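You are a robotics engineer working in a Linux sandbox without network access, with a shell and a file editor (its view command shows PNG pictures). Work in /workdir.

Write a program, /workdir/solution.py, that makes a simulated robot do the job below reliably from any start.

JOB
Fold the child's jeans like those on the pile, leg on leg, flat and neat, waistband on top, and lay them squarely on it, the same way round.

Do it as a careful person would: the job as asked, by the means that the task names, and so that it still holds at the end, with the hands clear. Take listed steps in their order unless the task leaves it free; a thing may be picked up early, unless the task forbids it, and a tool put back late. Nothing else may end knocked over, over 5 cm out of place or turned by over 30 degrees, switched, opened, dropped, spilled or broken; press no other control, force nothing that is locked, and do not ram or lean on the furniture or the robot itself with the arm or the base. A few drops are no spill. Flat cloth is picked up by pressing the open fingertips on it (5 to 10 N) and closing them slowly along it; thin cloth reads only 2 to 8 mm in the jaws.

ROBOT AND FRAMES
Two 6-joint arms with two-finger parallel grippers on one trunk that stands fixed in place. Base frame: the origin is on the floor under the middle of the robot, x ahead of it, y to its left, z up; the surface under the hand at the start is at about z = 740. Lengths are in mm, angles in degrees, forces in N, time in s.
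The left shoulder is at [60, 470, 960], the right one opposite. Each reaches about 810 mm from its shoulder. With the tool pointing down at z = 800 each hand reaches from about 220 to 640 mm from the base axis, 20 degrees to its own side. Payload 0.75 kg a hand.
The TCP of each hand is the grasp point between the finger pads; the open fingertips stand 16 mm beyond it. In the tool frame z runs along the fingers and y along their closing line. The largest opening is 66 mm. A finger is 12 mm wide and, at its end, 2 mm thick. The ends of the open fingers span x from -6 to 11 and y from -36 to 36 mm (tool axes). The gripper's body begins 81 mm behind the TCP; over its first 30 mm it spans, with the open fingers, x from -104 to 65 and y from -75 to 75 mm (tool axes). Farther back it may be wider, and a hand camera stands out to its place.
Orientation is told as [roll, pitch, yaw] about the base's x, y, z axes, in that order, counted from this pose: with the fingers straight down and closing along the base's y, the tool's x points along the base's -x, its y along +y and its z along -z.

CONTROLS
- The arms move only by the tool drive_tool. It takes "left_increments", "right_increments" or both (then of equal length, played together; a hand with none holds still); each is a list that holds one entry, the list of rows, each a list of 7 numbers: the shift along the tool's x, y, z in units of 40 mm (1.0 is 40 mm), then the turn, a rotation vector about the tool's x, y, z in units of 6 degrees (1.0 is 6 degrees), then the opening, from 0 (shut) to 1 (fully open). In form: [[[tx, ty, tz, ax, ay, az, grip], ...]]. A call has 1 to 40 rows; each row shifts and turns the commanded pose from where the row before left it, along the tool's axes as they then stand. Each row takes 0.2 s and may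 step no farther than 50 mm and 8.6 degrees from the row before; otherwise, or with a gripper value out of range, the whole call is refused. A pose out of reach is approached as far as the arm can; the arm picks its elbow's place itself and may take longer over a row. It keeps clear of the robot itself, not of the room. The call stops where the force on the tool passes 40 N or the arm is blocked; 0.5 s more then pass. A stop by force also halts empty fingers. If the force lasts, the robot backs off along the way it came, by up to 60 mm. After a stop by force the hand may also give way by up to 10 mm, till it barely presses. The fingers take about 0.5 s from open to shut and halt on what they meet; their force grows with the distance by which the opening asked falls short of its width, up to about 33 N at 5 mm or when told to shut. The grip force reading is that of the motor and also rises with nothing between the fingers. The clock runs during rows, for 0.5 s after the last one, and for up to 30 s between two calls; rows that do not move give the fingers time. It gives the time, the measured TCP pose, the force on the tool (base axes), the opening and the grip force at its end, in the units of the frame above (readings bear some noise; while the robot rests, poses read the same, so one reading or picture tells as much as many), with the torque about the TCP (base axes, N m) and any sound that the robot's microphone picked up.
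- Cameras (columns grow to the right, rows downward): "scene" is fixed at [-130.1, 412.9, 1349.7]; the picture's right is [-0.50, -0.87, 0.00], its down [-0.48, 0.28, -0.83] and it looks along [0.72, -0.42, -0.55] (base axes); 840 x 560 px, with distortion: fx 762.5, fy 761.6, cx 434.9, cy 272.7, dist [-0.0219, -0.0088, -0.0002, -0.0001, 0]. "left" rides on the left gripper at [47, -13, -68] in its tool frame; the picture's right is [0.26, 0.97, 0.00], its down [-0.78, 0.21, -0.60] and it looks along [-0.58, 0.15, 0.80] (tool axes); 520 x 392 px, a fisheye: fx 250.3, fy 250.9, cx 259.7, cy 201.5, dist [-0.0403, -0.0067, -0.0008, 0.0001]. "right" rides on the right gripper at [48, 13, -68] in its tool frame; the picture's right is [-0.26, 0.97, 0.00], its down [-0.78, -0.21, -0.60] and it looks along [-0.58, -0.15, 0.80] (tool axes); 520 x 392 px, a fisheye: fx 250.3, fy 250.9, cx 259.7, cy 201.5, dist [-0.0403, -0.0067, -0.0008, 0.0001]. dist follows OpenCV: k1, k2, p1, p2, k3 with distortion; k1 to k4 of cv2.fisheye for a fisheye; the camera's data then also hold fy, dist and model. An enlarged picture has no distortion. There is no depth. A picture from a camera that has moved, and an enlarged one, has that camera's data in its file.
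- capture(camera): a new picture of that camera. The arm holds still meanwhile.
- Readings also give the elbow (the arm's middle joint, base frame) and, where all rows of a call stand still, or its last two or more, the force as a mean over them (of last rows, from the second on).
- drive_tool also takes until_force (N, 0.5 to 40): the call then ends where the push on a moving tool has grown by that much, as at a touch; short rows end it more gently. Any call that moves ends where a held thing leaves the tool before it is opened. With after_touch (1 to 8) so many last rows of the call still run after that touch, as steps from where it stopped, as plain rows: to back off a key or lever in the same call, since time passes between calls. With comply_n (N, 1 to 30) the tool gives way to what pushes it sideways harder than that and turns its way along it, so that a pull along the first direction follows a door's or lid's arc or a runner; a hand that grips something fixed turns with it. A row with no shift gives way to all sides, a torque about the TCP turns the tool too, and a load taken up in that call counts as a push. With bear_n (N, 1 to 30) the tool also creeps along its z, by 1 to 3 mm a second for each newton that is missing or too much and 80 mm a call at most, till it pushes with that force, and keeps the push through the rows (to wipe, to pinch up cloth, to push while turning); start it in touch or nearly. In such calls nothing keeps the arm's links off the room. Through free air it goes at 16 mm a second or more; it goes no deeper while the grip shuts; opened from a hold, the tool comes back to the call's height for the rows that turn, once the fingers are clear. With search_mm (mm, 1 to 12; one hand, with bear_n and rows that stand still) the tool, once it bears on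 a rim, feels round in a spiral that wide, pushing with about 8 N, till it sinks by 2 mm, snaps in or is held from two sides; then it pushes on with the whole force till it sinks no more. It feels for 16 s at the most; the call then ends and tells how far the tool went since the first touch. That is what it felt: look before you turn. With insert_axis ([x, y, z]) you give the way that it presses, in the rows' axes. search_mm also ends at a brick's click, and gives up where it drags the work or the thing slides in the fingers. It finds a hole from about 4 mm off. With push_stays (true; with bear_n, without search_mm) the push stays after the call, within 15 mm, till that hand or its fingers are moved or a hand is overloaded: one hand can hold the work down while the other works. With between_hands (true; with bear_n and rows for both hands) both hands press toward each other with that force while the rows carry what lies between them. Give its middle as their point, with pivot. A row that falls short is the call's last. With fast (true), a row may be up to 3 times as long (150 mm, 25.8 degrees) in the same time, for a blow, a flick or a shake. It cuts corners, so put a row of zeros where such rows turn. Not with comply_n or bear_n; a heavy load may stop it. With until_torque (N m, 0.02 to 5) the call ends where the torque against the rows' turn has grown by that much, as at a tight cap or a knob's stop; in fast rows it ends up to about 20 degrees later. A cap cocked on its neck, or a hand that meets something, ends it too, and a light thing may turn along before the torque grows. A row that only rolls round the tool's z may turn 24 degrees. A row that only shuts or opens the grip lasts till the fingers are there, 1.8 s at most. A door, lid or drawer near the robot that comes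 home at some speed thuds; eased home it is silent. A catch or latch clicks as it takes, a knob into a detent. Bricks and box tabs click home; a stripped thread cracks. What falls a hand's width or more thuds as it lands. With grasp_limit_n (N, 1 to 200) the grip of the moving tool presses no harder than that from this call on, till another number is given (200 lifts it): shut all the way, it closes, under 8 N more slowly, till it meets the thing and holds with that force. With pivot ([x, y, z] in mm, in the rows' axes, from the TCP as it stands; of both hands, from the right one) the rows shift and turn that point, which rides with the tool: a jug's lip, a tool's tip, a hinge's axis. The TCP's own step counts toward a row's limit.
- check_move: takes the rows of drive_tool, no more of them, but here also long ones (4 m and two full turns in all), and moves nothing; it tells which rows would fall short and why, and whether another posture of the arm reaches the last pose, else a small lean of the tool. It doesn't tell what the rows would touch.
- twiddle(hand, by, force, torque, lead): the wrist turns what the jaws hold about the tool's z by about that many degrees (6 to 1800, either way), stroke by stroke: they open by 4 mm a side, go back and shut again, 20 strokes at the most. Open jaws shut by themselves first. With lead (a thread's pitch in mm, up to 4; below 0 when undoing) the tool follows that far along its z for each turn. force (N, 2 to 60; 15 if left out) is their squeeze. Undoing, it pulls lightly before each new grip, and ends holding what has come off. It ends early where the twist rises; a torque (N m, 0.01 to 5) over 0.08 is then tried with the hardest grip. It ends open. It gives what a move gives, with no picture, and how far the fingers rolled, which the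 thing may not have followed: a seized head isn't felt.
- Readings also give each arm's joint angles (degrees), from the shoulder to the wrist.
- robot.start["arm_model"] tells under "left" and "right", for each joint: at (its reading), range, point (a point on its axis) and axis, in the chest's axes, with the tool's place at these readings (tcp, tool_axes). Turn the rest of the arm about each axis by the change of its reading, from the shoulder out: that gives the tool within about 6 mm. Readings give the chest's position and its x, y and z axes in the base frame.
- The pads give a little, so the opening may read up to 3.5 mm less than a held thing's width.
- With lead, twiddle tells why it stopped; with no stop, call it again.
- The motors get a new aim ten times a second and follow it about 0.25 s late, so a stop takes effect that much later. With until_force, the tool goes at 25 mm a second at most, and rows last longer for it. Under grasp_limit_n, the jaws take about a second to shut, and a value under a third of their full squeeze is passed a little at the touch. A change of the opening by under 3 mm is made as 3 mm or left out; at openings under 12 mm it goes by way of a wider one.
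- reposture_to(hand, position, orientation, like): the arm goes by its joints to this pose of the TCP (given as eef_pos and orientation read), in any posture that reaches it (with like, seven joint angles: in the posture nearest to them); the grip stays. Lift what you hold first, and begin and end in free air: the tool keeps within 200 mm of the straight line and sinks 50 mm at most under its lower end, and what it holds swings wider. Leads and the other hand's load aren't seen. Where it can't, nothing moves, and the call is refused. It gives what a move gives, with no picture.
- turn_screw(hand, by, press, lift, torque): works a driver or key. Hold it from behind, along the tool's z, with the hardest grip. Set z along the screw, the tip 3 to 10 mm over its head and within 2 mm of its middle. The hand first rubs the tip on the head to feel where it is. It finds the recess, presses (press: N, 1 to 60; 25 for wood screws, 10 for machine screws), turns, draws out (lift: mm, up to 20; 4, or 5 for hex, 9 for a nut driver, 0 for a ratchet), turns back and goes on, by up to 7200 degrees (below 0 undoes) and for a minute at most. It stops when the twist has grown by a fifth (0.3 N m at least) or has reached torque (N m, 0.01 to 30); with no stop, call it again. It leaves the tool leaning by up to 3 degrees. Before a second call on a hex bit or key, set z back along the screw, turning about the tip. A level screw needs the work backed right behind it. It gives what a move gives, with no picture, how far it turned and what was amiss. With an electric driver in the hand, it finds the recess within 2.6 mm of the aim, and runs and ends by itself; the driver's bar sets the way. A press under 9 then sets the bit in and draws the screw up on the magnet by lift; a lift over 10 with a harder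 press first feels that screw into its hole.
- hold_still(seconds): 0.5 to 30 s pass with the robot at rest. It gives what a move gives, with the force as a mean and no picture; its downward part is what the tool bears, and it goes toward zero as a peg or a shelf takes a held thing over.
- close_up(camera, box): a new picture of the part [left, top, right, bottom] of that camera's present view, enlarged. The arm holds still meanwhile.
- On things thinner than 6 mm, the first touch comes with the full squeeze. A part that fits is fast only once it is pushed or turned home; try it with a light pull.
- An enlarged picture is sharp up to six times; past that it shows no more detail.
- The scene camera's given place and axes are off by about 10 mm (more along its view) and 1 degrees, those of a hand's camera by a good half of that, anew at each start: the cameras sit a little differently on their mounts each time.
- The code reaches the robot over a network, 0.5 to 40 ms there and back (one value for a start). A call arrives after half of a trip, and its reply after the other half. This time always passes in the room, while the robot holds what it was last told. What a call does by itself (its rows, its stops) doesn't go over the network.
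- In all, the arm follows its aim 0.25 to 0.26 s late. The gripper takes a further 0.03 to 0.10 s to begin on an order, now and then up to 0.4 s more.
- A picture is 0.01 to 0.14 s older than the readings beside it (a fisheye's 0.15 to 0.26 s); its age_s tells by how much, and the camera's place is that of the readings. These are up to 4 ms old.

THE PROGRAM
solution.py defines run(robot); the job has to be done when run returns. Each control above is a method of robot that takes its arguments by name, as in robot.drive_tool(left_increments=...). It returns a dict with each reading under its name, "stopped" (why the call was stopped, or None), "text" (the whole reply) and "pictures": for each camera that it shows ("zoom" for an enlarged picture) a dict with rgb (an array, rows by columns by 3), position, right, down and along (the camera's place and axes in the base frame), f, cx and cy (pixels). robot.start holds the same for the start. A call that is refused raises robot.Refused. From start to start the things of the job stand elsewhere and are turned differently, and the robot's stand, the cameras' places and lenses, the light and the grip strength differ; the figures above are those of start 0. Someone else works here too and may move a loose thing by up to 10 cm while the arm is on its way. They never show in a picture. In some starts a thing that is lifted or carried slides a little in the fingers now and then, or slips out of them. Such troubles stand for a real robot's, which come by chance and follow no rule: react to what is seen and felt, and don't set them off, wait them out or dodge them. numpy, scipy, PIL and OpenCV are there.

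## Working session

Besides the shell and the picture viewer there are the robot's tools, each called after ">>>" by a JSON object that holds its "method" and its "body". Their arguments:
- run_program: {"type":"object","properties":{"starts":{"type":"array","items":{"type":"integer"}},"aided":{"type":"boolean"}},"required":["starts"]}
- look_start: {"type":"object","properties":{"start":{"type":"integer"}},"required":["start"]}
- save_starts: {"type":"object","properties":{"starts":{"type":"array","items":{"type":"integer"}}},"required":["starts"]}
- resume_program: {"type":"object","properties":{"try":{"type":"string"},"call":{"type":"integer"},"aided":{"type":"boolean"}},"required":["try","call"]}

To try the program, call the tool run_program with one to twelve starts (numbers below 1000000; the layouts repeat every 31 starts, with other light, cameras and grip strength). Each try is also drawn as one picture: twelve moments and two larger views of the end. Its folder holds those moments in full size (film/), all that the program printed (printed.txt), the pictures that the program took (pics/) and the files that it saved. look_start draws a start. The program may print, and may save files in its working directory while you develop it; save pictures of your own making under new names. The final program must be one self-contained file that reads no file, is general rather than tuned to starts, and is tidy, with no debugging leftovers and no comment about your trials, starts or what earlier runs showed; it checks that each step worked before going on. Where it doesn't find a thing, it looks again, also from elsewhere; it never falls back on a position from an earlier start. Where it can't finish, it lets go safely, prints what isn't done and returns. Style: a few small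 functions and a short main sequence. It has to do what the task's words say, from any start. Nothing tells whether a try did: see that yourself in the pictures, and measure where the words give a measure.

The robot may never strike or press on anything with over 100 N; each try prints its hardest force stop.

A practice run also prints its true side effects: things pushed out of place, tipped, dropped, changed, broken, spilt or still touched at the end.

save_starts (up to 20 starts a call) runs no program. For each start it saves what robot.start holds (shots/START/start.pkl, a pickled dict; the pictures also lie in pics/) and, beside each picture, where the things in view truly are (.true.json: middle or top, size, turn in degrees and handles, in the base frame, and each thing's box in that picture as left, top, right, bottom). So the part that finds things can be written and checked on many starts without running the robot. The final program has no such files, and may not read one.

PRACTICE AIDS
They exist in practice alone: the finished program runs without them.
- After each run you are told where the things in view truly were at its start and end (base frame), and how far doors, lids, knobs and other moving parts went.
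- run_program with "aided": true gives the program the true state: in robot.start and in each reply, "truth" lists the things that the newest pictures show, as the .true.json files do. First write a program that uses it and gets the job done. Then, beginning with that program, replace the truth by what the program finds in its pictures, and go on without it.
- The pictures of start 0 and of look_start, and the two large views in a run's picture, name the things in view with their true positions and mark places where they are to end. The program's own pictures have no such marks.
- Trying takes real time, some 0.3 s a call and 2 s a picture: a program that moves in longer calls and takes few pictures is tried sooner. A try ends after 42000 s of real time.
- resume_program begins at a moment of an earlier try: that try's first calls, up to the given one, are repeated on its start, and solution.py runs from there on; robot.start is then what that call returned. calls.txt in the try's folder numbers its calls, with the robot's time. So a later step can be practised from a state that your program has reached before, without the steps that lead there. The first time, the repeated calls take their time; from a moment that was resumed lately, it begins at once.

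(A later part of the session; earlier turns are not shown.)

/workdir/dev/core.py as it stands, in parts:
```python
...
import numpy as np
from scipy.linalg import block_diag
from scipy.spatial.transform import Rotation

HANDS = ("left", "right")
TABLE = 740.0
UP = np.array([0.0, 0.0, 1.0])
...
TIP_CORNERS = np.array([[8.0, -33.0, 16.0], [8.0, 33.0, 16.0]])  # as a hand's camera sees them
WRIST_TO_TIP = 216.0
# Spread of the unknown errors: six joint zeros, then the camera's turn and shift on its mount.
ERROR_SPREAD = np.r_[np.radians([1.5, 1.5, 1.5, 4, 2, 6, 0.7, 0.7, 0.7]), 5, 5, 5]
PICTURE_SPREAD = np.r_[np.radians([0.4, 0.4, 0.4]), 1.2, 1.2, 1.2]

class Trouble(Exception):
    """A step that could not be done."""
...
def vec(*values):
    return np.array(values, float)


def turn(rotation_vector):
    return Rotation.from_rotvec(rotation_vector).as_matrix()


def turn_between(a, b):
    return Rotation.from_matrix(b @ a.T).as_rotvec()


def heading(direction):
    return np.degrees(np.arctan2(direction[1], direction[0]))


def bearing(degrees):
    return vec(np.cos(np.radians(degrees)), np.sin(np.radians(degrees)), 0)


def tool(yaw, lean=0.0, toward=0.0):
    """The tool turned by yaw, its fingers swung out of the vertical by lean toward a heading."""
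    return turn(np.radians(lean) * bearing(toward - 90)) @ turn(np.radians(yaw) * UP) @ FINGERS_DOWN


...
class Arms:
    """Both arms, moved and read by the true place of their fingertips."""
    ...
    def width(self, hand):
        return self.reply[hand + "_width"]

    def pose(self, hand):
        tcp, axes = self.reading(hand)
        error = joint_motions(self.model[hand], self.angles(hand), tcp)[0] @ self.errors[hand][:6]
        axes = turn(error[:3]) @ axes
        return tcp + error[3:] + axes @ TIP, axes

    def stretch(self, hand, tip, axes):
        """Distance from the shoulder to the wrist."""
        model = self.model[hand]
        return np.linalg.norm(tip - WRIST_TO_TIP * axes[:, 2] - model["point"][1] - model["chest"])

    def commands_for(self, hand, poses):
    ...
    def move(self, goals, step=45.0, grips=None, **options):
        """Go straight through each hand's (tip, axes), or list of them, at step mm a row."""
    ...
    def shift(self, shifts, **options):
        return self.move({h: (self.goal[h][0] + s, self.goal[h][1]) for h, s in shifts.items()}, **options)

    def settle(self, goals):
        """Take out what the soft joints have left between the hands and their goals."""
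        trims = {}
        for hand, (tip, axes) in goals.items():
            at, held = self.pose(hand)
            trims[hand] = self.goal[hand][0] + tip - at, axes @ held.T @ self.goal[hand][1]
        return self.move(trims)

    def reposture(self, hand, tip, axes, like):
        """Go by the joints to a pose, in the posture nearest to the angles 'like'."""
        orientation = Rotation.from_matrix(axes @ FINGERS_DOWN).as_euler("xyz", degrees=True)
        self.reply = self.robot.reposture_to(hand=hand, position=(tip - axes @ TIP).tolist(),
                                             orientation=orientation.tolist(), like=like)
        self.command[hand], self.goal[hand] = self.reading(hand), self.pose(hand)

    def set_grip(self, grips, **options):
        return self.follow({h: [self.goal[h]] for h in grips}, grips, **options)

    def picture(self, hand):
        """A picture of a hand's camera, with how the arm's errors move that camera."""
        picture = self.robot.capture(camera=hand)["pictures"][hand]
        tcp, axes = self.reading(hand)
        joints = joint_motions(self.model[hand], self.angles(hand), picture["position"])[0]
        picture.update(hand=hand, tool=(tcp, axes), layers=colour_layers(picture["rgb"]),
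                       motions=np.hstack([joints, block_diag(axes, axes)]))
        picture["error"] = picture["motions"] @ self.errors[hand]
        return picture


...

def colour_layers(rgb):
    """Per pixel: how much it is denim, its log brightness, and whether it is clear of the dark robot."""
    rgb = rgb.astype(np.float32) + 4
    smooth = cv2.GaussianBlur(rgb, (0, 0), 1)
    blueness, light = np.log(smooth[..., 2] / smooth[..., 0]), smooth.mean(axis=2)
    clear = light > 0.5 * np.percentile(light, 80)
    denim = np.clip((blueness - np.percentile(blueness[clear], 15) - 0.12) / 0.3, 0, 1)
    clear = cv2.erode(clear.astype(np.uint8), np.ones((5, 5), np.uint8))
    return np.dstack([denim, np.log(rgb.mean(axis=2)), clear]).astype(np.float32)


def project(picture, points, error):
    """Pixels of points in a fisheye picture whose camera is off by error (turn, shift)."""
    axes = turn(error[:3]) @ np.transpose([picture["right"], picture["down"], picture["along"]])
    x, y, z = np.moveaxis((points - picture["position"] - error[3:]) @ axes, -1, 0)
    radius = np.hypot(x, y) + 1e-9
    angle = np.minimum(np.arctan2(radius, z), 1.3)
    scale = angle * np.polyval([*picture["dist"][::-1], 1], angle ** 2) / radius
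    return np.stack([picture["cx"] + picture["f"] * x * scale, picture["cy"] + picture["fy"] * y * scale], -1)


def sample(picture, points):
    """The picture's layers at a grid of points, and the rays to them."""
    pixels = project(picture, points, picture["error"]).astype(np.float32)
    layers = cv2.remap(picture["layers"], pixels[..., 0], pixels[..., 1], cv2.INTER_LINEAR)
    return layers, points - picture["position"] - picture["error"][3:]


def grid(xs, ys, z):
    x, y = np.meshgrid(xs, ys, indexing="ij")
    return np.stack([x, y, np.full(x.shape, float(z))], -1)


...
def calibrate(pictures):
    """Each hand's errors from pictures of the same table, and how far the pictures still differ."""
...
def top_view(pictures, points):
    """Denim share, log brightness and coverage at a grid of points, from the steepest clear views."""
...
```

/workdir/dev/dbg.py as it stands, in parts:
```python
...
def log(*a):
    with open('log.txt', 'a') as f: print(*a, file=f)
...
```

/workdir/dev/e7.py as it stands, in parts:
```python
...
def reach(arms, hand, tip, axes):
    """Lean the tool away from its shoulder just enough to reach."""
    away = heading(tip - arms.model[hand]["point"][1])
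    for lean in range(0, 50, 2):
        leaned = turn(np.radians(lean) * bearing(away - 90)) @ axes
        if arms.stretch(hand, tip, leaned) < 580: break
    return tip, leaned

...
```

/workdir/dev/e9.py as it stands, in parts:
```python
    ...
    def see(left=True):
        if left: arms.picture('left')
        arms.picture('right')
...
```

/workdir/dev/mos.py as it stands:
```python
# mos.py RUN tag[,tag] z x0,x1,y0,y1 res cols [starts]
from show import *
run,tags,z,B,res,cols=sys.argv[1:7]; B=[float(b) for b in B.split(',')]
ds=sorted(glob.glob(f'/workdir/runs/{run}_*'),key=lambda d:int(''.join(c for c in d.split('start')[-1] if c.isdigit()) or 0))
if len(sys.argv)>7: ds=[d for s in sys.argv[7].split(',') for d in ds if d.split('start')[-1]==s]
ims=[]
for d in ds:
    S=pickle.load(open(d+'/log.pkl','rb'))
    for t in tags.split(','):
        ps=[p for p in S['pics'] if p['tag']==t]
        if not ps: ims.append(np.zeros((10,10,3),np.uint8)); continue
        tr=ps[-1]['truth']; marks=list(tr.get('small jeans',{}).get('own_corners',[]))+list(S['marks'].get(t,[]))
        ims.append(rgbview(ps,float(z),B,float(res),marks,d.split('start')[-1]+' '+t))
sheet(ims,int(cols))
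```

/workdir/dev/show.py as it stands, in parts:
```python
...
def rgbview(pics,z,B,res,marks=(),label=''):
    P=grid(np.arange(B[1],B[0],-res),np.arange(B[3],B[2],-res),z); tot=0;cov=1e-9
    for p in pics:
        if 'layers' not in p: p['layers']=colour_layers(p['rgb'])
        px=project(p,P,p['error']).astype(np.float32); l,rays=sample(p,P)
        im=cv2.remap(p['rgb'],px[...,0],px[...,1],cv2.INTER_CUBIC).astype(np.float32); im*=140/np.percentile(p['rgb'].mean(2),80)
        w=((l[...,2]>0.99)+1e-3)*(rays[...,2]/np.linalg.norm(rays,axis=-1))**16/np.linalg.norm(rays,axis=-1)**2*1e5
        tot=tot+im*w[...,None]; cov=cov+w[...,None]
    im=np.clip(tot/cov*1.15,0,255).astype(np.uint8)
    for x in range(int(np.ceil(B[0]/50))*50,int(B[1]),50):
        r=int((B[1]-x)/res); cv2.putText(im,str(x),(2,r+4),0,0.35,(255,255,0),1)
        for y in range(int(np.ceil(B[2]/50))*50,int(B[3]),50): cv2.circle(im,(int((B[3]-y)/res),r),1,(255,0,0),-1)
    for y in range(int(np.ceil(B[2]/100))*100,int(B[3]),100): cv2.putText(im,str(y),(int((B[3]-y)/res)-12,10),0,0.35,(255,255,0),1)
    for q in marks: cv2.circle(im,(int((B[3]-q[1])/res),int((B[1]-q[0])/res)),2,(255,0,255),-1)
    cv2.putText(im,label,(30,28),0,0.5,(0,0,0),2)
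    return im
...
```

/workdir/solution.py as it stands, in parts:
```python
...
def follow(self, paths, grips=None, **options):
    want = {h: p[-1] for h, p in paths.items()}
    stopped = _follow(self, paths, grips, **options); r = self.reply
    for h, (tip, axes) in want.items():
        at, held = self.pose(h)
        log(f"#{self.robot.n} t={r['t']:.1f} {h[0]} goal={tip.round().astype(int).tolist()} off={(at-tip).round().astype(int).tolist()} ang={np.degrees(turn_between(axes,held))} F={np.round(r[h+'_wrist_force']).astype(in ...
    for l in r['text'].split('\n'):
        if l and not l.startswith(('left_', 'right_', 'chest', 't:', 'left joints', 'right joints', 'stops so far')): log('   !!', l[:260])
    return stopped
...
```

```bash
cd /workdir/dev; python3 - <<'E'
s=open('core.py').read()
s=s.replace("from scipy.linalg import block_diag\n","from scipy import ndimage\nfrom scipy.linalg import block_diag\n").replace("import Rotation\n","import Rotation\nfrom scipy.stats import siegelslopes\n")
a=s.index("def colour_layers"); b=s.index("def project")
s=s[:a]+'''def colour_layers(picture):
    """Per pixel: how much it is denim, its log brightness, and whether it is clear of the dark robot."""
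    rgb = picture["rgb"].astype(np.float32) + 4
    smooth = cv2.GaussianBlur(rgb, (0, 0), 1)
    blueness, light = np.log(smooth[..., 2] / smooth[..., 0]), smooth.mean(axis=2)
    table = project(picture, grid(range(280, 740, 10), range(-480, 520, 10), TABLE), picture["error"])
    lights, blues = (ndimage.map_coordinates(layer, table.T[::-1], order=0) for layer in (light, blueness))
    least_light = 0.48 * np.percentile(lights[lights > 20], 80)
    denim = np.clip((blueness - np.percentile(blues[lights > least_light], 20) - 0.12) / 0.3, 0, 1)
    clear = cv2.erode((light > least_light).astype(np.uint8), np.ones((5, 5), np.uint8))
    return np.dstack([denim, np.log(rgb.mean(axis=2)), clear]).astype(np.float32)


'''+s[b:]
s=s.replace('''        picture.update(hand=hand, tool=(tcp, axes), layers=colour_layers(picture["rgb"]),
                       motions=np.hstack([joints, block_diag(axes, axes)]))
        picture["error"] = picture["motions"] @ self.errors[hand]
''','''        picture.update(hand=hand, tool=(tcp, axes), motions=np.hstack([joints, block_diag(axes, axes)]))
        picture["error"] = picture["motions"] @ self.errors[hand]
        picture["layers"] = colour_layers(picture)
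''')
open('core.py','w').write(s)
s=open('show.py').read().replace("colour_layers(p['rgb'])","colour_layers(p)"); open('show.py','w').write(s)
E
cat > see.py <<'E'


# ---------------------------------------------------------------- finding the cloth

PILE_TOP = TABLE + 52
CELL = 2.5


def sides(u, v):
    """Slice by slice along u: where the slice is, and its least and greatest v."""
    slices = np.round((u - u.min()) / 5).astype(int)
    filled = np.unique(slices)
    return u.min() + 5 * filled, ndimage.minimum(v, slices, filled), ndimage.maximum(v, slices, filled)


class Outline:
    """Cloth seen from above, with axes of its own: u along it from its first end, v leftward from its middle."""

    def __init__(self, points, direction, guide=0.5, skip=0.0):
        """Square up to the right side (guide 0) or the middle line (0.5), leaving out a first share."""
        self.points = points = points * [1, 1, 0]
        for _ in range(3):
            u, right, left = sides(points @ bearing(direction), points @ bearing(direction + 90))
            first = int(skip * len(u))
            direction += np.degrees(np.arctan(siegelslopes((right + guide * (left - right))[first:], u[first:])[0]))
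        self.direction, self.along, self.across = direction, bearing(direction), bearing(direction + 90)
        _, right, left = sides(points @ self.along, points @ self.across)
        _, start, end = sides(points @ self.across, points @ self.along)
        (right, start), (left, end) = [[np.percentile(side, share) for side in pair]
                                       for pair, share in (((right, start), 20), ((left, end), 80))]
        self.origin = start * self.along + (right + left) / 2 * self.across
        self.length, self.width, self.area = end - start, left - right, len(points) * CELL ** 2

    def at(self, u, v, z=0.0):
        return self.origin + u * self.along + v * self.across + (TABLE + z) * UP

    def place_of(self, point):
        return (point - self.origin) @ self.along, (point - self.origin) @ self.across

    def to_edge(self, point, outward):
        """How far the cloth goes on from a point toward a heading."""
        offsets = self.points - point
        return np.max(offsets[np.abs(offsets @ bearing(outward + 90)) < 3] @ bearing(outward), initial=0)

    def middle_at(self, u):
        """The middle of the cloth across, at u."""
        along, across = self.place_of(self.points)
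        return np.mean(across[np.abs(along - u) < 8])


def denim_patches(pictures, z, least_width, without=None):
    """The points of each patch of denim at height z that is nowhere narrower than least_width."""
    points = grid(np.arange(160, 790, CELL), np.arange(-600, 600, CELL), z)
    denim = ndimage.binary_fill_holes(top_view(pictures, points)[0] > 0.5)
    if without:
        u, v = without.place_of(points)
        denim &= (np.abs(u - without.length / 2) > without.length / 2 + 6) | (np.abs(v) > without.width / 2 + 6)
    radius = least_width / 2 / CELL
    cores, count = ndimage.label(ndimage.distance_transform_edt(denim) > radius)
    patches = [points[denim & (ndimage.distance_transform_edt(cores != n) < 1.45 * radius)] for n in range(1, count + 1)]
    return [patch for patch in patches if len(patch) * CELL ** 2 > 20000]


def waistband_mark(pictures, outline, z):
    """How much more the seams of a waistband show near the outline's last end than near its first."""
    u, v, _ = np.moveaxis(grid(np.arange(8, outline.length - 8), np.linspace(-0.1, 0.3, 30) * outline.width, 0), -1, 0)
    light = top_view(pictures, outline.at(u[..., None], v[..., None], z - TABLE))[1]
    lines = np.median(np.abs(ndimage.gaussian_filter(light, 1.5) - ndimage.gaussian_filter(light, (5, 1.5))), axis=1)
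    return lines[-40:].max() / (lines[:40].max() + 1e-9)


def find_pile(pictures):
    """The pile's top, with u running toward its waistband."""
    patches = [patch for patch in denim_patches(pictures, PILE_TOP, 135) if len(patch) * CELL ** 2 < 70000]
    if not patches:
        raise Trouble("I see no pile")
    points = min(patches, key=lambda patch: patch[:, 1].mean())
    _, size, angle = cv2.minAreaRect(points[:, :2].astype(np.float32))
    pile = Outline(points, angle + 90 * (size[0] < size[1]))
    turned = Outline(points, pile.direction - 180)
    return max(pile, turned, key=lambda outline: waistband_mark(pictures, outline, PILE_TOP))


def cloth_points(pictures, height, pile):
    patches = denim_patches(pictures, TABLE + height, 20, without=pile)
    if not patches:
        raise Trouble("I don't see the jeans")
    return max(patches, key=len)


def find_open_jeans(pictures, pile):
    """The jeans lying open, with u running from the waist to the hems."""
    points = cloth_points(pictures, 6, pile)
    jeans = Outline(points, heading(np.linalg.eigh(np.cov(points[:, :2].T))[1][:, 1]))
    u, v = jeans.place_of(jeans.points)
    return jeans if u[np.abs(v) < 15].mean() < jeans.length / 2 else Outline(points, jeans.direction - 180)
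E
cat > /tmp/t.py <<'E'
import sys,time; sys.path.insert(0,'/workdir/dev')
from show import *
exec(open('/workdir/dev/see.py').read())
for d in sorted(glob.glob('/workdir/runs/010_*')):
    S=pickle.load(open(d+'/log.pkl','rb')); ps=[p for p in S['pics'] if p['tag']=='survey']; t0=time.time()
    for p in S['pics']: p['layers']=colour_layers(p)
    T=ps[-1]['truth']; K=np.array(T['small jeans']['own_corners'])[:,:2]; O=(K[2]+K[3])/2; az=heading((K[0]+K[1])/2-O)
    pile=find_pile(ps[3:4]); pt=T['folded jeans']
    j=find_open_jeans(ps[:3]+ps[4:],pile)
    c=j.points[np.argmax(j.points@bearing(j.direction+45))]
    wr=lambda a:(a+180)%360-180
    print(d[-8:],'pile dc',pile.at(pile.length/2,0)[:2]-pt['centre'][:2],'da %.1f L %.0f W %.0f mark %.1f'%(wr(pile.direction-90-pt['yaw']),pile.length,pile.width,waistband_mark(ps[3:4],pile,PILE_TOP)),
      '| jeans dO',j.origin[:2]-O,'da %.1f L %.0f W %.0f A %.0f'%(wr(j.direction-az),j.length,j.width,j.area/100),'dcorner',c[:2]-K[1],'hip %.0f'%j.to_edge(j.at(130,0),j.direction+90),end=' ')
    s=Outline(cloth_points([p for p in S['pics'] if p['tag']=='after'],12,pile),j.direction,0,0.35)
    print('| strip da %.1f L %.0f W %.0f A %.2f'%(s.direction-j.direction,s.length,s.width,s.area/j.area),'%.1fs'%(time.time()-t0))
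E
python3 /tmp/t.py
```

```text
0_start0 pile dc [-1.5  3.8] da 0.0 L 225 W 168 mark 6.0 | jeans dO [-0.6  3.6] da 0.3 L 645 W 367 A 1750 dcorner [2.5 4.5] hip 167 | strip da -0.9 L 644 W 186 A 0.55 1.0s
start124 pile dc [-4.   6.2] da 0.0 L 225 W 168 mark 7.2 | jeans dO [-1.1  1.5] da 0.2 L 643 W 366 A 1743 dcorner [2.5 7. ] hip 165 | strip da -3.6 L 639 W 163 A 0.50 0.9s
_start14 pile dc [-7.8  8.9] da 1.4 L 228 W 169 mark 2.7 | jeans dO [-8.6  1.4] da 0.7 L 641 W 366 A 1739 dcorner [ 0. 11.] hip 165 | strip da -2.7 L 640 W 180 A 0.51 0.8s
_start15 pile dc [-3.1  6.2] da -179.0 L 234 W 170 mark 2.1 | jeans dO [-2.3 11.2] da 0.9 L 648 W 369 A 1765 dcorner [10.  12.5] hip 166 | strip da -0.9 L 646 W 180 A 0.51 0.8s
start155 pile dc [-2.7  5. ] da 0.0 L 223 W 165 mark 11.9 | jeans dO [-1.8  0.7] da 0.3 L 642 W 366 A 1740 dcorner [0.  4.5] hip 166 | strip da -1.6 L 645 W 170 A 0.49 0.8s
start186 pile dc [-1.5  3.8] da 0.0 L 225 W 168 mark 10.7 | jeans dO [-0.5  1. ] da 0.3 L 643 W 366 A 1742 dcorner [2.5 2. ] hip 165 | strip da -1.6 L 640 W 166 A 0.48 0.9s
start217 pile dc [-2.8  3.8] da 0.0 L 223 W 168 mark 13.5 | jeans dO [-1.1  1.1] da 0.3 L 644 W 367 A 1749 dcorner [5. 2.] hip 165 | strip da -1.3 L 645 W 176 A 0.52 0.8s
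_start26 pile dc [-0.5 -6.4] da -5.2 L 206 W 166 mark 8.3 | jeans dO [-3.6  4.9] da 0.7 L 648 W 363 A 1752 dcorner [4.  1.5] hip 165 | strip da -3.0 L 647 W 165 A 0.49 0.9s
_start31 pile dc [1.  3.8] da 0.0 L 225 W 168 mark 11.6 | jeans dO [1.8 1. ] da 0.2 L 644 W 366 A 1744 dcorner [ 2.5 -0.5] hip 165 | strip da -1.5 L 642 W 170 A 0.49 0.9s
_start62 pile dc [-4.   3.8] da 0.0 L 225 W 168 mark 6.1 | jeans dO [-1.  -0.1] da 0.3 L 644 W 367 A 1743 dcorner [2.5 2. ] hip 165 | strip da -1.6 L 645 W 170 A 0.50 0.8s
0_start8 pile dc [-42.9 -27.4] da -87.0 L 173 W 157 mark 4.3 | jeans dO [ 6.9 -9.2] da -0.7 L 651 W 370 A 1777 dcorner [  4. -19.] hip 167 | strip da 2.1 L 644 W 198 A 0.56 0.8s
_start93 pile dc [1.  3.8] da 0.0 L 225 W 168 mark 10.2 | jeans dO [-1.2  2.4] da 0.3 L 644 W 367 A 1750 dcorner [5. 7.] hip 165 | strip da -3.0 L 647 W 155 A 0.50 0.9s
```

```bash
cd /workdir/dev; python3 - <<'E'
s=open('core.py').read()
s=s.replace('''    def stretch(self, hand, tip, axes):
        """Distance from the shoulder to the wrist."""
        model = self.model[hand]
        return np.linalg.norm(tip - WRIST_TO_TIP * axes[:, 2] - model["point"][1] - model["chest"])
''','''    def from_shoulder(self, hand, point):
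        return point - self.model[hand]["point"][1] - self.model[hand]["chest"]

    def stretch(self, hand, tip, axes):
        """Distance from the shoulder to the wrist."""
        return np.linalg.norm(self.from_shoulder(hand, tip - WRIST_TO_TIP * axes[:, 2]))

    def reachable(self, hand, tip, axes):
        """The pose, with the wrist leaned off the robot's body or toward its shoulder as far as needed."""
        axes = turn(np.radians(np.clip(0.8 * (245 - tip[0]), 0, 30) * (tip[2] < TABLE + 120)) * bearing(90)) @ axes
        step = turn(np.radians(1) * bearing(heading(self.from_shoulder(hand, tip)) - 90))
        for _ in range(80):
            if self.stretch(hand, tip, axes) > MOST_STRETCH:
                axes = step @ axes
        return tip, axes

    def correct(self, errors):
        """Take newly measured errors of the arms into account."""
        before = {h: self.pose(h) for h in HANDS}
        self.errors = errors
        for hand, (was_at, was_held) in before.items():
            (at, held), (tip, axes) = self.pose(hand), self.goal[hand]
            self.goal[hand] = tip + at - was_at, held @ was_held.T @ axes
''').replace("WRIST_TO_TIP = 216.0\n","WRIST_TO_TIP = 216.0\nMOST_STRETCH = 580.0\nHALF_OPENING = 33.0\n")
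a=s.index("    def reposture"); b=s.index("    def set_grip"); s=s[:a]+s[b:]
open('core.py','w').write(s)
E
cat > job.py <<'E'


# ---------------------------------------------------------------- looking

# Fingertip place, yaw and lean of the views from which the cameras are checked against each other.
SURVEY = {"left": [(400, 330, 1020, 0, -25), (380, 200, 1020, 0, -30), (340, 300, 900, -50, 0),
                   (500, 400, 900, -90, 0), (540, 250, 870, 60, 0), (520, 330, 850, 0, 15)],
          "right": [(400, -385, 1030, 0, -25), (320, -120, 975, 0, -15), (330, -150, 900, 50, 0),
                    (480, -230, 900, 90, 0), (470, -120, 900, -60, 0), (540, -150, 870, 0, 20)]}


def look_from(arms, poses):
    arms.move({h: [pose, pose] for h, pose in poses.items()})
    return [arms.picture(h) for h in poses]


def look_at(arms, spots):
    """Two pictures by each hand from as steeply above its spot as it can reach."""
    pictures = []
    for swing in (-20, 20):
        poses = {}
        for hand, spot in spots.items():
            yaw = heading(arms.from_shoulder(hand, spot)) + swing
            for lean in range(24, -30, -3):
                poses[hand] = vec(*spot[:2], 1010) - (75 - 3.5 * lean) * bearing(yaw), tool(yaw, -lean, yaw)
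                if arms.stretch(hand, *poses[hand]) < 560:
                    break
        pictures += look_from(arms, poses)
    return pictures


def survey(arms):
    """Look over the whole table, and measure from that how far the arms are off their readings."""
    pictures = [arms.picture(h) for h in HANDS]
    for views in zip(*SURVEY.values()):
        pictures += look_from(arms, {h: (vec(*view[:3]), tool(*view[3:])) for h, view in zip(HANDS, views)})
    errors, misfit = calibrate(pictures)
    note("misfit", (misfit * 100).astype(int), {h: np.r_[np.degrees(e[:6])] for h, e in errors.items()})
    if np.median(misfit) > 0.15:
        raise Trouble("the pictures of the table don't agree")
    arms.correct(errors)
    return pictures


def look_at_pile(arms, guess):
    tag("pile")
    pile = find_pile(look_at(arms, {"right": guess.at(guess.length / 2, 0)}))
    seen("pile", pile)
    return pile


# ---------------------------------------------------------------- pinching

def pinch_pose(arms, hand, spot, outward):
    """The open hand with its inner fingertip on a spot, leaning sideways as far as reach needs; None if it can't."""
    tip = spot + HALF_OPENING * bearing(outward)
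    away = arms.from_shoulder(hand, tip)
    yaw = outward - 90 * np.sign(away @ bearing(outward - 90))
    yaw = (yaw + 180) % 360 - 180
    for lean in range(0, 42, 2):
        if arms.stretch(hand, tip, tool(yaw, lean, yaw)) < MOST_STRETCH:
            return tip, tool(yaw, lean, yaw)
    return None


def edge_miss(picture, edge, outward):
    """How far beyond the expected point a close picture shows the cloth's edge."""
    out, side, _ = np.moveaxis(grid(np.arange(-22, 23), np.arange(-3, 4), 0), -1, 0)
    points = edge + out[..., None] * bearing(outward) + side[..., None] * bearing(outward + 90) + 6 * UP
    layers = sample(picture, points)[0]
    return np.sum((layers[..., 0].mean(axis=1) > 0.5) | (layers[..., 2].mean(axis=1) < 0.5)) - 22.5


def pinch(arms, cloth, spots, squeeze):
    """Pinch the cloth's edge at each hand's (spot, outward heading); return where the inner fingertips held it."""
    hover = {h: pinch_pose(arms, h, spot + 32 * UP, outward) for h, (spot, outward) in spots.items()}
    if any(pose is None for pose in hover.values()):
        raise Trouble("the jeans are out of reach")
    arms.move({h: [(tip + 50 * UP, axes), (tip, axes)] for h, (tip, axes) in hover.items()})
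    arms.settle(hover)
    down = {}
    for hand, (spot, outward) in spots.items():
        miss = edge_miss(arms.picture(hand), spot + cloth.to_edge(spot, outward) * bearing(outward), outward)
        note(hand, "edge miss", miss, "depth", cloth.to_edge(spot, outward))
        if abs(miss) > 18:
            raise Trouble("the jeans aren't where I saw them")
        down[hand] = hover[hand][0] - arms.pose(hand)[0] + miss * bearing(outward) - C["press"] * UP
    arms.shift(down, step=12)
    light = {h: -6 * UP for h in spots if arms.reply[h + "_wrist_force"][2] < 7}
    if light:
        arms.shift(light)
    held = {h: arms.pose(h)[0] - HALF_OPENING * bearing(outward) for h, (_, outward) in spots.items()}
    inward = {h: -bearing(outward) for h, (_, outward) in spots.items()}
    paths = {h: [(arms.goal[h][0] + d * inward[h], arms.goal[h][1])
                 for d in np.minimum(C["lead"] + np.arange(11) * 3.3, C["shift"])] for h in spots}
    arms.follow(paths, {h: 0.0 for h in spots}, grasp_limit_n=squeeze)
    arms.follow({h: [arms.goal[h]] * 2 for h in spots})
    [arms.picture(h) for h in spots]
    if any(arms.width(h) < 1 for h in spots):
        raise Trouble("the fingers caught no cloth")
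    return held


def let_go(arms, hands):
    arms.set_grip({h: 1.0 for h in hands})
    arms.move({h: arms.reachable(h, arms.goal[h][0] + 90 * UP, arms.goal[h][1]) for h in hands}, step=30)


# ---------------------------------------------------------------- folding

def fold_leg_on_leg(arms, jeans):
    """Take the far leg by its hip and its hem's corner and turn it over onto the near one."""
    across = jeans.direction + 90
    hip = jeans.at(C["hip_u"], jeans.to_edge(jeans.at(C["hip_u"], 0), across) - C["hip_depth"])
    corner = jeans.at(*jeans.place_of(jeans.points[np.argmax(jeans.points @ bearing(across - 45))]))
    corner -= C["corner_depth"] * bearing(across - 45)
    spots, slants = {}, {}
    for hand, spot, choices in (("left", hip, range(18, 70, 5)), ("right", corner, range(-45, -75, -5))):
        slants[hand] = next((s for s in choices if pinch_pose(arms, hand, spot + 32 * UP, across + s)), choices[0])
        spots[hand] = spot, across + slants[hand]
    tag("pinch1")
    held = pinch(arms, jeans, spots, C["squeeze1"])
    tag("fold1")
    paths = {h: [] for h in HANDS}
    for hand in HANDS:
        (u, v), axes = jeans.place_of(held[hand]), arms.goal[hand][1]
        note(hand, "held", u, v, "slant", slants[hand])
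        upright = turn_between(axes, tool(heading(axes[:, 1]) - 90))
        for share in np.arange(1, 17) / 16:
            side, rise = np.cos(np.pi * share), np.sin(np.pi * share)
            if hand == "left":
                tip = jeans.at(u + 8 * rise, v * side + C["short"][0] * share, C["H"] * v * rise + 6 + 19 * share ** 2)
            else:
                height = np.interp(side, [-1, -0.45, 0, 0.55, 0.9, 1], C["hem_z"])
                tip = jeans.at(u - 8 * rise, v * side + C["short"][1] * share, height)
            swing = -2 * slants[hand] * np.clip((share - 0.15) / 0.65, 0, 1)
            paths[hand].append(arms.reachable(hand, tip, turn(np.radians(swing) * UP) @ turn(upright * min(1, 2 * share)) @ axes))
    arms.follow(paths)
    arms.settle({h: path[-1] for h, path in paths.items()})
    [arms.picture(h) for h in HANDS]
    let_go(arms, HANDS)


def look_at_strip(arms, before, pile):
    tag("strip")
    pictures = look_at(arms, {"left": before.at(0.2 * before.length, -80), "right": before.at(0.8 * before.length, -110)})
    strip = Outline(cloth_points(pictures, 12, pile), before.direction, guide=0, skip=0.35)
    seen("strip", strip)
    return strip
E
cat > dbg.py <<'E'


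# ================================================================ dev harness
import pickle, traceback, time
np.set_printoptions(suppress=True, linewidth=250, precision=1)
SAVE = {"pics": [], "marks": {}, "seen": []}
def log(*a):
    with open('log.txt', 'a') as f: print(*[round(float(x), 1) if isinstance(x, (float, np.floating)) else x for x in a], file=f)
def note(*a): log('  >', *a)
def seen(name, o):
    SAVE['seen'].append((name, SAVE.get('tag'), dict(o.__dict__)))
    log('  > SEEN', name, 'origin', o.origin[:2], 'dir', o.direction, 'L', o.length, 'W', o.width, 'A', o.area / 100)
class Proxy:
    def __init__(s, robot):
        s.r = robot; s.start = robot.start; s.Refused = robot.Refused; s.things = {}; s.n = 0; s.note(robot.start)
    def note(s, rep):
        tr = rep.get('truth')
        if tr:
            for t in (tr['things'] if isinstance(tr, dict) else tr):
                if t['name'] == 'folded jeans' and t['centre'][2] < 770: continue
                old = s.things.get(t['name']); s.things[t['name']] = t
                if t['name'] == 'folded jeans' and (old is None or np.abs(np.array(old['centre']) - t['centre']).max() > 1.5): log('      truth pile', t['centre'], t['yaw'])
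                if t['name'] == 'small jeans' and (old is None or np.abs(np.array(old['own_corners']) - t['own_corners']).max() > 1.5):
                    log('      truth own', np.array(t['own_corners']).astype(int).tolist(), 'box', np.array(t['corners']).astype(int)[:, :2].tolist(), 'top', t['top_z'], 'neck', t.get('neck'))
    def __getattr__(s, name):
        def call(**kw):
            rep = getattr(s.r, name)(**kw); s.n += 1; s.note(rep); return rep
        return call
_follow, _picture = Arms.follow, Arms.picture
def follow(self, paths, grips=None, **options):
    want = {h: p[-1] for h, p in paths.items()}
    stopped = _follow(self, paths, grips, **options); r = self.reply
    for h, (tip, axes) in want.items():
        at, held = self.pose(h)
        log(f"#{self.robot.n} t={r['t']:.1f} {h[0]} goal={tip.round().astype(int).tolist()} off={(at-tip).round().astype(int).tolist()} ang={np.degrees(np.linalg.norm(turn_between(axes,held))):.0f} F={np.round(r[h+'_wrist_force']).astype(int).tolist()} w={r[h+'_width']}")
    for l in r['text'].split('\n'):
        if l and not l.startswith(('left_', 'right_', 'chest', 't:', 'left joints', 'right joints', 'stops so far')): log('   !!', l[:260])
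    return stopped
def picture(self, hand):
    p = _picture(self, hand); p['tag'] = SAVE.get('tag', ''); p['t'] = self.reply['t']; p['truth'] = dict(self.robot.things); p['tip'] = self.pose(hand); SAVE['pics'].append(p); SAVE['errors'] = self.errors; return p
Arms.follow, Arms.picture = follow, picture
def tag(name):
    SAVE['tag'] = name; log('==', name)
def run(robot):
    key = robot.start['left_eef_pos'][0], robot.start['right_eef_pos'][0]
    start = KEYS.get(key); C.update(VAR.get(start, {})); log('start', start, VAR.get(start)); SAVE['C'] = C
    try:
        main(Proxy(robot))
    except Exception:
        log(traceback.format_exc())
    for p in SAVE['pics']: p.pop('layers', None)
    pickle.dump(SAVE, open('log.pkl', 'wb'))
E
cat > build.sh <<'E'
#!/bin/bash
# build.sh eN -> solution.py
cd /workdir; python3 - > dev/keys.py <<'P'
import glob,pickle
K={}
for f in glob.glob('shots/*/start.pkl'):
    s=pickle.load(open(f,'rb')); K[(s['left_eef_pos'][0],s['right_eef_pos'][0])]=int(f.split('/')[1])
print('\nKEYS =',K)
P
cat dev/core.py dev/see.py dev/job.py dev/dbg.py dev/keys.py dev/$1.py > solution.py; python3 -c "import solution" && echo built; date
E
chmod +x build.sh
cat > e10.py <<'E'

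C = dict(press=36, lead=12, shift=45, hip_u=130, hip_depth=26, corner_depth=36, squeeze1=15, short=(0, 0), H=0.92, hem_z=[20, 58, 100, 85, 40, 6])
VAR = {31: dict(hip_depth=20, corner_depth=28), 62: dict(hip_depth=33, corner_depth=46), 93: dict(squeeze1=33), 124: dict(squeeze1=8),
       155: dict(hem_z=[20, 45, 80, 75, 40, 6], H=0.8), 186: dict(hem_z=[20, 70, 120, 100, 45, 6], hip_u=100), 217: dict(lead=6, shift=39, press=32)}
def main(robot):
    arms = Arms(robot); tag('survey'); pictures = survey(arms)
    pile = look_at_pile(arms, find_pile(pictures[3:4]))
    jeans = find_open_jeans(pictures[:3] + pictures[4:], pile); seen('jeans', jeans)
    fold_leg_on_leg(arms, jeans)
    look_at_strip(arms, jeans, pile)
E
./build.sh e10
cat > mock.py <<'E'
# kinematic dry run of solution.py on saved pictures' layout: checks code paths, joint ranges
import sys,os; sys.path.insert(0,'/workdir'); os.chdir('/tmp')
import numpy as np, pickle, cv2, solution as S
from scipy.spatial.transform import Rotation
start=pickle.load(open(f'/workdir/shots/{sys.argv[1]}/start.pkl','rb'))
E

```

```text
built
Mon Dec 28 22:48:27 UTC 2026
```

>>> {"method": "run_program", "body": {"starts": [0,31,62,93,124,155,186,217,8,15,14,26], "aided": true}}

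```text
start 0: the program ran to its end; ended at 49 s after 45 calls; force stops 0; side effects: none; picture: runs/015_start0/film.png
truly, at the start (base frame, mm): small jeans middle [449.0, 107.0, 744.0], its own corners (two of the hem, then the upper outer ends) [[270.0, -217.0, 749.0], [645.0, -207.0, 749.0], [568.0, 435.0, 748.0], [317.0, 428.0, 751.0]], the middle of its top edge [440.0, 432.0, 742.0], 100% lying open; folded jeans middle [424.0, -385.0, 779.0], turned -90.0 degrees; folded jeans middle [421.0, -388.0, 753.0], turned -93.0 degrees
truly, at the end (base frame, mm): small jeans middle [338.0, 101.0, 748.0], its own corners (two of the hem, then the upper outer ends) [[266.0, -216.0, 749.0], [276.0, -198.0, 765.0], [294.0, 406.0, 758.0], [324.0, 428.0, 748.0]], the middle of its top edge [420.0, 426.0, 768.0], 52% lying open; folded jeans middle [424.0, -385.0, 779.0], turned -90.0 degrees; folded jeans middle [421.0, -388.0, 753.0], turned -93.0 degrees

start 31: the program ran to its end; ended at 49 s after 46 calls; force stops 0; side effects: none; picture: runs/015_start31/film.png
truly, at the start (base frame, mm): small jeans middle [449.0, 107.0, 744.0], its own corners (two of the hem, then the upper outer ends) [[270.0, -217.0, 749.0], [645.0, -207.0, 749.0], [568.0, 435.0, 748.0], [317.0, 428.0, 751.0]], the middle of its top edge [440.0, 432.0, 742.0], 100% lying open; folded jeans middle [424.0, -385.0, 779.0], turned -90.0 degrees
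truly, at the end (base frame, mm): small jeans middle [345.0, 104.0, 748.0], its own corners (two of the hem, then the upper outer ends) [[269.0, -217.0, 748.0], [283.0, -201.0, 758.0], [309.0, 402.0, 757.0], [317.0, 428.0, 749.0]], the middle of its top edge [431.0, 431.0, 758.0], 52% lying open; folded jeans middle [424.0, -385.0, 779.0], turned -90.0 degrees; folded jeans middle [421.0, -388.0, 753.0], turned -93.0 degrees

start 62: the program ran to its end; ended at 48 s after 45 calls; force stops 0; side effects: none; picture: runs/015_start62/film.png
truly, at the start (base frame, mm): small jeans middle [449.0, 107.0, 744.0], its own corners (two of the hem, then the upper outer ends) [[270.0, -217.0, 749.0], [645.0, -207.0, 749.0], [568.0, 435.0, 748.0], [317.0, 428.0, 751.0]], the middle of its top edge [441.0, 432.0, 742.0], 100% lying open; folded jeans middle [424.0, -385.0, 779.0], turned -90.0 degrees; folded jeans middle [421.0, -388.0, 753.0], turned -93.0 degrees
truly, at the end (base frame, mm): small jeans middle [349.0, 105.0, 748.0], its own corners (two of the hem, then the upper outer ends) [[269.0, -217.0, 749.0], [299.0, -188.0, 762.0], [320.0, 411.0, 773.0], [320.0, 428.0, 749.0]], the middle of its top edge [439.0, 431.0, 753.0], 53% lying open; folded jeans middle [424.0, -385.0, 779.0], turned -90.0 degrees; folded jeans middle [421.0, -388.0, 753.0], turned -93.0 degrees

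start 93: the program ran to its end; ended at 48 s after 45 calls; force stops 0; side effects: none; picture: runs/015_start93/film.png
truly, at the start (base frame, mm): small jeans middle [449.0, 107.0, 744.0], its own corners (two of the hem, then the upper outer ends) [[270.0, -217.0, 749.0], [645.0, -207.0, 749.0], [568.0, 435.0, 748.0], [317.0, 428.0, 751.0]], the middle of its top edge [441.0, 432.0, 742.0], 100% lying open; pitcher middle [753.0, 510.0, 825.0], turned -99.0 degrees; folded jeans middle [424.0, -385.0, 779.0], turned -90.0 degrees; folded jeans middle [421.0, -388.0, 753.0], turned -93.0 degrees
truly, at the end (base frame, mm): small jeans middle [342.0, 105.0, 747.0], its own corners (two of the hem, then the upper outer ends) [[268.0, -216.0, 749.0], [289.0, -197.0, 762.0], [309.0, 419.0, 768.0], [323.0, 428.0, 748.0]], the middle of its top edge [434.0, 430.0, 758.0], 51% lying open; folded jeans middle [424.0, -385.0, 779.0], turned -90.0 degrees; folded jeans middle [421.0, -388.0, 753.0], turned -93.0 degrees

start 124: the program ran to its end; ended at 48 s after 45 calls; force stops 0; side effects: none; picture: runs/015_start124/film.png
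truly, at the start (base frame, mm): small jeans middle [449.0, 107.0, 744.0], its own corners (two of the hem, then the upper outer ends) [[270.0, -217.0, 749.0], [645.0, -207.0, 749.0], [568.0, 435.0, 748.0], [317.0, 428.0, 751.0]], the middle of its top edge [440.0, 432.0, 742.0], 100% lying open; pitcher middle [753.0, 510.0, 825.0], turned -99.0 degrees; folded jeans middle [424.0, -385.0, 779.0], turned -90.0 degrees
truly, at the end (base frame, mm): small jeans middle [336.0, 103.0, 748.0], its own corners (two of the hem, then the upper outer ends) [[268.0, -217.0, 748.0], [276.0, -195.0, 765.0], [289.0, 398.0, 751.0], [318.0, 428.0, 749.0]], the middle of its top edge [412.0, 427.0, 765.0], 53% lying open; folded jeans middle [424.0, -385.0, 779.0], turned -90.0 degrees; folded jeans middle [421.0, -388.0, 753.0], turned -93.0 degrees

start 155: the program ran to its end; ended at 48 s after 45 calls; force stops 0; side effects: none; picture: runs/015_start155/film.png
truly, at the start (base frame, mm): small jeans middle [449.0, 107.0, 744.0], its own corners (two of the hem, then the upper outer ends) [[270.0, -217.0, 749.0], [645.0, -207.0, 749.0], [568.0, 435.0, 748.0], [317.0, 428.0, 751.0]], the middle of its top edge [441.0, 432.0, 742.0], 100% lying open; pitcher middle [753.0, 510.0, 825.0], turned -99.0 degrees; folded jeans middle [424.0, -385.0, 779.0], turned -90.0 degrees; folded jeans middle [421.0, -388.0, 753.0], turned -93.0 degrees
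truly, at the end (base frame, mm): small jeans middle [334.0, 103.0, 748.0], its own corners (two of the hem, then the upper outer ends) [[255.0, -216.0, 748.0], [278.0, -199.0, 767.0], [307.0, 415.0, 767.0], [321.0, 427.0, 748.0]], the middle of its top edge [432.0, 426.0, 760.0], 51% lying open; folded jeans middle [424.0, -385.0, 779.0], turned -90.0 degrees; folded jeans middle [421.0, -388.0, 753.0], turned -93.0 degrees

start 186: the program ran to its end; ended at 47 s after 45 calls; force stops 0; side effects: none; picture: runs/015_start186/film.png
truly, at the start (base frame, mm): small jeans middle [449.0, 107.0, 744.0], its own corners (two of the hem, then the upper outer ends) [[270.0, -217.0, 749.0], [645.0, -207.0, 749.0], [568.0, 435.0, 748.0], [317.0, 428.0, 751.0]], the middle of its top edge [440.0, 432.0, 742.0], 100% lying open
truly, at the end (base frame, mm): small jeans middle [345.0, 106.0, 747.0], its own corners (two of the hem, then the upper outer ends) [[269.0, -217.0, 749.0], [291.0, -197.0, 759.0], [317.0, 422.0, 772.0], [318.0, 428.0, 748.0]], the middle of its top edge [438.0, 432.0, 752.0], 52% lying open; folded jeans middle [424.0, -385.0, 779.0], turned -90.0 degrees; folded jeans middle [421.0, -388.0, 753.0], turned -93.0 degrees

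start 217: the program ran to its end; ended at 49 s after 46 calls; force stops 0; side effects: none; picture: runs/015_start217/film.png
truly, at the start (base frame, mm): small jeans middle [449.0, 107.0, 744.0], its own corners (two of the hem, then the upper outer ends) [[270.0, -217.0, 749.0], [645.0, -207.0, 749.0], [568.0, 435.0, 748.0], [317.0, 428.0, 751.0]], the middle of its top edge [441.0, 432.0, 742.0], 100% lying open; folded jeans middle [424.0, -385.0, 779.0], turned -90.0 degrees; folded jeans middle [421.0, -388.0, 753.0], turned -93.0 degrees
truly, at the end (base frame, mm): small jeans middle [337.0, 103.0, 748.0], its own corners (two of the hem, then the upper outer ends) [[266.0, -216.0, 749.0], [275.0, -193.0, 762.0], [294.0, 402.0, 762.0], [320.0, 428.0, 748.0]], the middle of its top edge [419.0, 429.0, 763.0], 51% lying open; folded jeans middle [424.0, -385.0, 779.0], turned -90.0 degrees; folded jeans middle [421.0, -388.0, 753.0], turned -93.0 degrees

start 8: the program ran to its end; ended at 47 s after 45 calls; force stops 0; side effects: none; picture: runs/015_start8/film.png
truly, at the start (base frame, mm): small jeans middle [400.0, 178.0, 744.0], its own corners (two of the hem, then the upper outer ends) [[253.0, -162.0, 749.0], [626.0, -116.0, 749.0], [487.0, 516.0, 748.0], [238.0, 484.0, 751.0]], the middle of its top edge [361.0, 501.0, 742.0], 100% lying open; folded jeans middle [351.0, -308.0, 779.0], turned -78.0 degrees; pitcher middle [703.0, 560.0, 825.0], turned -99.0 degrees; folded jeans middle [343.0, -316.0, 753.0], turned -81.0 degrees
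truly, at the end (base frame, mm): small jeans middle [281.0, 159.0, 747.0], its own corners (two of the hem, then the upper outer ends) [[233.0, -162.0, 748.0], [230.0, -146.0, 766.0], [219.0, 462.0, 756.0], [245.0, 483.0, 748.0]], the middle of its top edge [344.0, 488.0, 767.0], 54% lying open; folded jeans middle [351.0, -308.0, 779.0], turned -78.0 degrees; folded jeans middle [343.0, -316.0, 753.0], turned -81.0 degrees

start 15: the program ran to its end; ended at 27 s after 27 calls; force stops 0; side effects: none; picture: runs/015_start15/film.png
truly, at the start (base frame, mm): small jeans middle [555.0, 94.0, 744.0], its own corners (two of the hem, then the upper outer ends) [[332.0, -202.0, 749.0], [705.0, -245.0, 749.0], [718.0, 402.0, 748.0], [468.0, 430.0, 751.0]], the middle of its top edge [591.0, 417.0, 742.0], 100% lying open
truly, at the end (base frame, mm): small jeans middle [555.0, 94.0, 744.0], its own corners (two of the hem, then the upper outer ends) [[332.0, -202.0, 749.0], [705.0, -245.0, 749.0], [718.0, 402.0, 748.0], [468.0, 430.0, 751.0]], the middle of its top edge [591.0, 417.0, 742.0], 100% lying open; folded jeans middle [557.0, -367.0, 779.0], turned -100.0 degrees; folded jeans middle [552.0, -376.0, 753.0], turned -102.0 degrees; pitcher middle [853.0, 510.0, 825.0], turned -99.0 degrees; soap bar middle [862.0, -510.0, 754.0], turned -88.0 degrees

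start 14: the program ran to its end; ended at 48 s after 45 calls; force stops 0; side effects: none; picture: runs/015_start14/film.png
truly, at the start (base frame, mm): small jeans middle [505.0, 129.0, 744.0], its own corners (two of the hem, then the upper outer ends) [[341.0, -203.0, 749.0], [715.0, -176.0, 749.0], [609.0, 462.0, 748.0], [358.0, 443.0, 751.0]], the middle of its top edge [482.0, 453.0, 742.0], 100% lying open
truly, at the end (base frame, mm): small jeans middle [389.0, 119.0, 749.0], its own corners (two of the hem, then the upper outer ends) [[324.0, -200.0, 748.0], [371.0, -175.0, 766.0], [329.0, 416.0, 757.0], [365.0, 443.0, 749.0]], the middle of its top edge [454.0, 445.0, 767.0], 52% lying open; folded jeans middle [496.0, -405.0, 779.0], turned -118.0 degrees; folded jeans middle [489.0, -410.0, 753.0], turned -120.0 degrees

start 26: the program ran to its end; ended at 48 s after 45 calls; force stops 0; side effects: none; picture: runs/015_start26/film.png
truly, at the start (base frame, mm): small jeans middle [371.0, 66.0, 745.0], its own corners (two of the hem, then the upper outer ends) [[186.0, -254.0, 749.0], [556.0, -254.0, 750.0], [498.0, 390.0, 748.0], [247.0, 389.0, 751.0]], the middle of its top edge [370.0, 391.0, 742.0], 100% lying open; pitcher middle [703.0, 510.0, 825.0], turned -99.0 degrees; folded jeans middle [378.0, -348.0, 780.0], turned -74.0 degrees; folded jeans middle [371.0, -357.0, 753.0], turned -77.0 degrees
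truly, at the end (base frame, mm): small jeans middle [263.0, 65.0, 748.0], its own corners (two of the hem, then the upper outer ends) [[184.0, -253.0, 748.0], [203.0, -241.0, 765.0], [228.0, 372.0, 762.0], [253.0, 390.0, 748.0]], the middle of its top edge [354.0, 389.0, 762.0], 51% lying open; folded jeans middle [375.0, -345.0, 779.0], turned -73.0 degrees; folded jeans middle [371.0, -357.0, 753.0], turned -77.0 degrees
```

```bash
cd /workdir/dev; python3 mos.py 015 strip 752 160,520,-280,510 1.25 3 0,31,62,93,124,155,186,217,8,14,26; for s in 0 31 62 93 124 155 186 217 8 14 26 15; do echo "-- $s $(head -1 ../runs/015_start$s/log.txt | cut -d' ' -f3-)"; grep -E "miss|held|Trouble|Error|!!" ../runs/015_start$s/log.txt | grep -v misfit | cut -c4-150 | tr '\n' '|'; echo; grep -A3 "== fold1" ../runs/015_start$s/log.txt >/dev/null; grep -o "w=[0-9.]*" ../runs/015_start$s/log.txt | awk -F= '$2<40{printf "%s ",$2}'; grep "SEEN strip" ../runs/015_start$s/log.txt | cut -c30-; done
```

```text
-- 0 None
 left edge miss 3.5 depth 25.3| right edge miss 3.5 depth 36.0| left held 130.6 141.9 slant 18| right held 613.7 164.8 slant -45|
2.6 3.7 3.0 3.7 2.6 3.7 2.6 3.7 431.8] dir -89.1 L 643.8 W 171.5 A 881.8
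-- 31 {'hip_depth': 20, 'corner_depth': 28}
 left edge miss -2.5 depth 19.3| right edge miss 1.5 depth 28.0| left held 130.1 143.7 slant 18| right held 620.9 169.0 slant -45|
4.9 3.4 2.4 3.1 2.3 3.0 2.4 3.0 27.] dir -90.0 L 637.0 W 165.0 A 861.4
-- 62 {'hip_depth': 33, 'corner_depth': 46}
 left edge miss 0.5 depth 32.4| right edge miss -0.5 depth 46.0| left held 129.3 132.6 slant 18| right held 607.9 153.1 slant -45|
4.6 4.6 2.9 4.1 2.6 4.1 2.6 4.1 432. ] dir -90.0 L 642.0 W 172.5 A 892.9
-- 93 {'squeeze1': 33}
 left edge miss 2.5 depth 24.9| right edge miss 1.5 depth 36.0| left held 129.1 141.5 slant 18| right held 610.1 166.8 slant -45|
2.8 4.5 2.8 4.5 2.6 4.2 2.6 4.2 435.5] dir -90.0 L 645.5 W 165.0 A 863.9
-- 124 {'squeeze1': 8}
 left edge miss -0.5 depth 25.5| right edge miss 3.5 depth 36.0| left held 130.1 139.1 slant 18| right held 614.1 165.1 slant -45|
18.4 19.4 5.7 4.9 5.4 4.6 5.4 4.6 427.5] dir -90.0 L 637.5 W 167.5 A 873.4
-- 155 {'hem_z': [20, 45, 80, 75, 40, 6], 'H': 0.8}
 left edge miss 1.5 depth 25.5| right edge miss 4.5 depth 36.0| left held 129.6 141.1 slant 18| right held 612.3 164.9 slant -45|
2.5 4.1 2.7 4.7 2.7 4.7 2.7 4.7 430. ] dir -90.0 L 640.0 W 172.5 A 858.0
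-- 186 {'hem_z': [20, 70, 120, 100, 45, 6], 'hip_u': 100}
 left edge miss 1.5 depth 23.1| right edge miss 1.5 depth 36.0| left held 99.3 133.5 slant 18| right held 617.0 165.1 slant -45|
2.8 3.9 2.8 3.9 2.5 3.6 2.8 3.6 435. ] dir -90.0 L 645.0 W 167.5 A 871.0
-- 217 {'lead': 6, 'shift': 39, 'press': 32}
 left edge miss 0.5 depth 26.8| right edge miss -0.5 depth 36.0| left held 130.0 142.0 slant 18| right held 617.6 163.6 slant -45|
2.5 3.1 2.7 3.6 2.7 3.6 2.7 3.6 430.5] dir -90.0 L 640.5 W 162.5 A 861.1
-- 8 None
 left edge miss 2.5 depth 26.8| right edge miss -0.5 depth 36.0| left held 129.0 139.4 slant 18| right held 620.3 166.7 slant -45|
7.4 4.3 2.7 4.3 2.7 3.5 2.7 3.5 476.2] dir -86.5 L 645.9 W 175.1 A 921.4
-- 14 None
 left edge miss -0.5 depth 26.0| right edge miss -11.5 depth 36.7| left held 130.4 139.3 slant 18| right held 603.3 164.3 slant -60|
3.9 3.4 4.2 3.1 3.9 3.1 3.9 3.1 443.4] dir -86.4 L 636.9 W 171.0 A 867.6
-- 26 None
 left edge miss 6.5 depth 25.1| right edge miss -0.5 depth 36.0| left held 130.8 143.4 slant 18| right held 620.1 161.7 slant -45|
5.2 3.8 2.8 4.2 2.8 3.8 2.8 3.8 395. ] dir -90.0 L 650.0 W 167.5 A 858.9
-- 15 None
 left edge miss -22.5 depth 33.5| held = pinch(arms, jeans, spots, C["squeeze1"])| raise Trouble("the jeans aren't where I saw them")|n_path>.Trouble: the jeans aren't where I saw them|
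```

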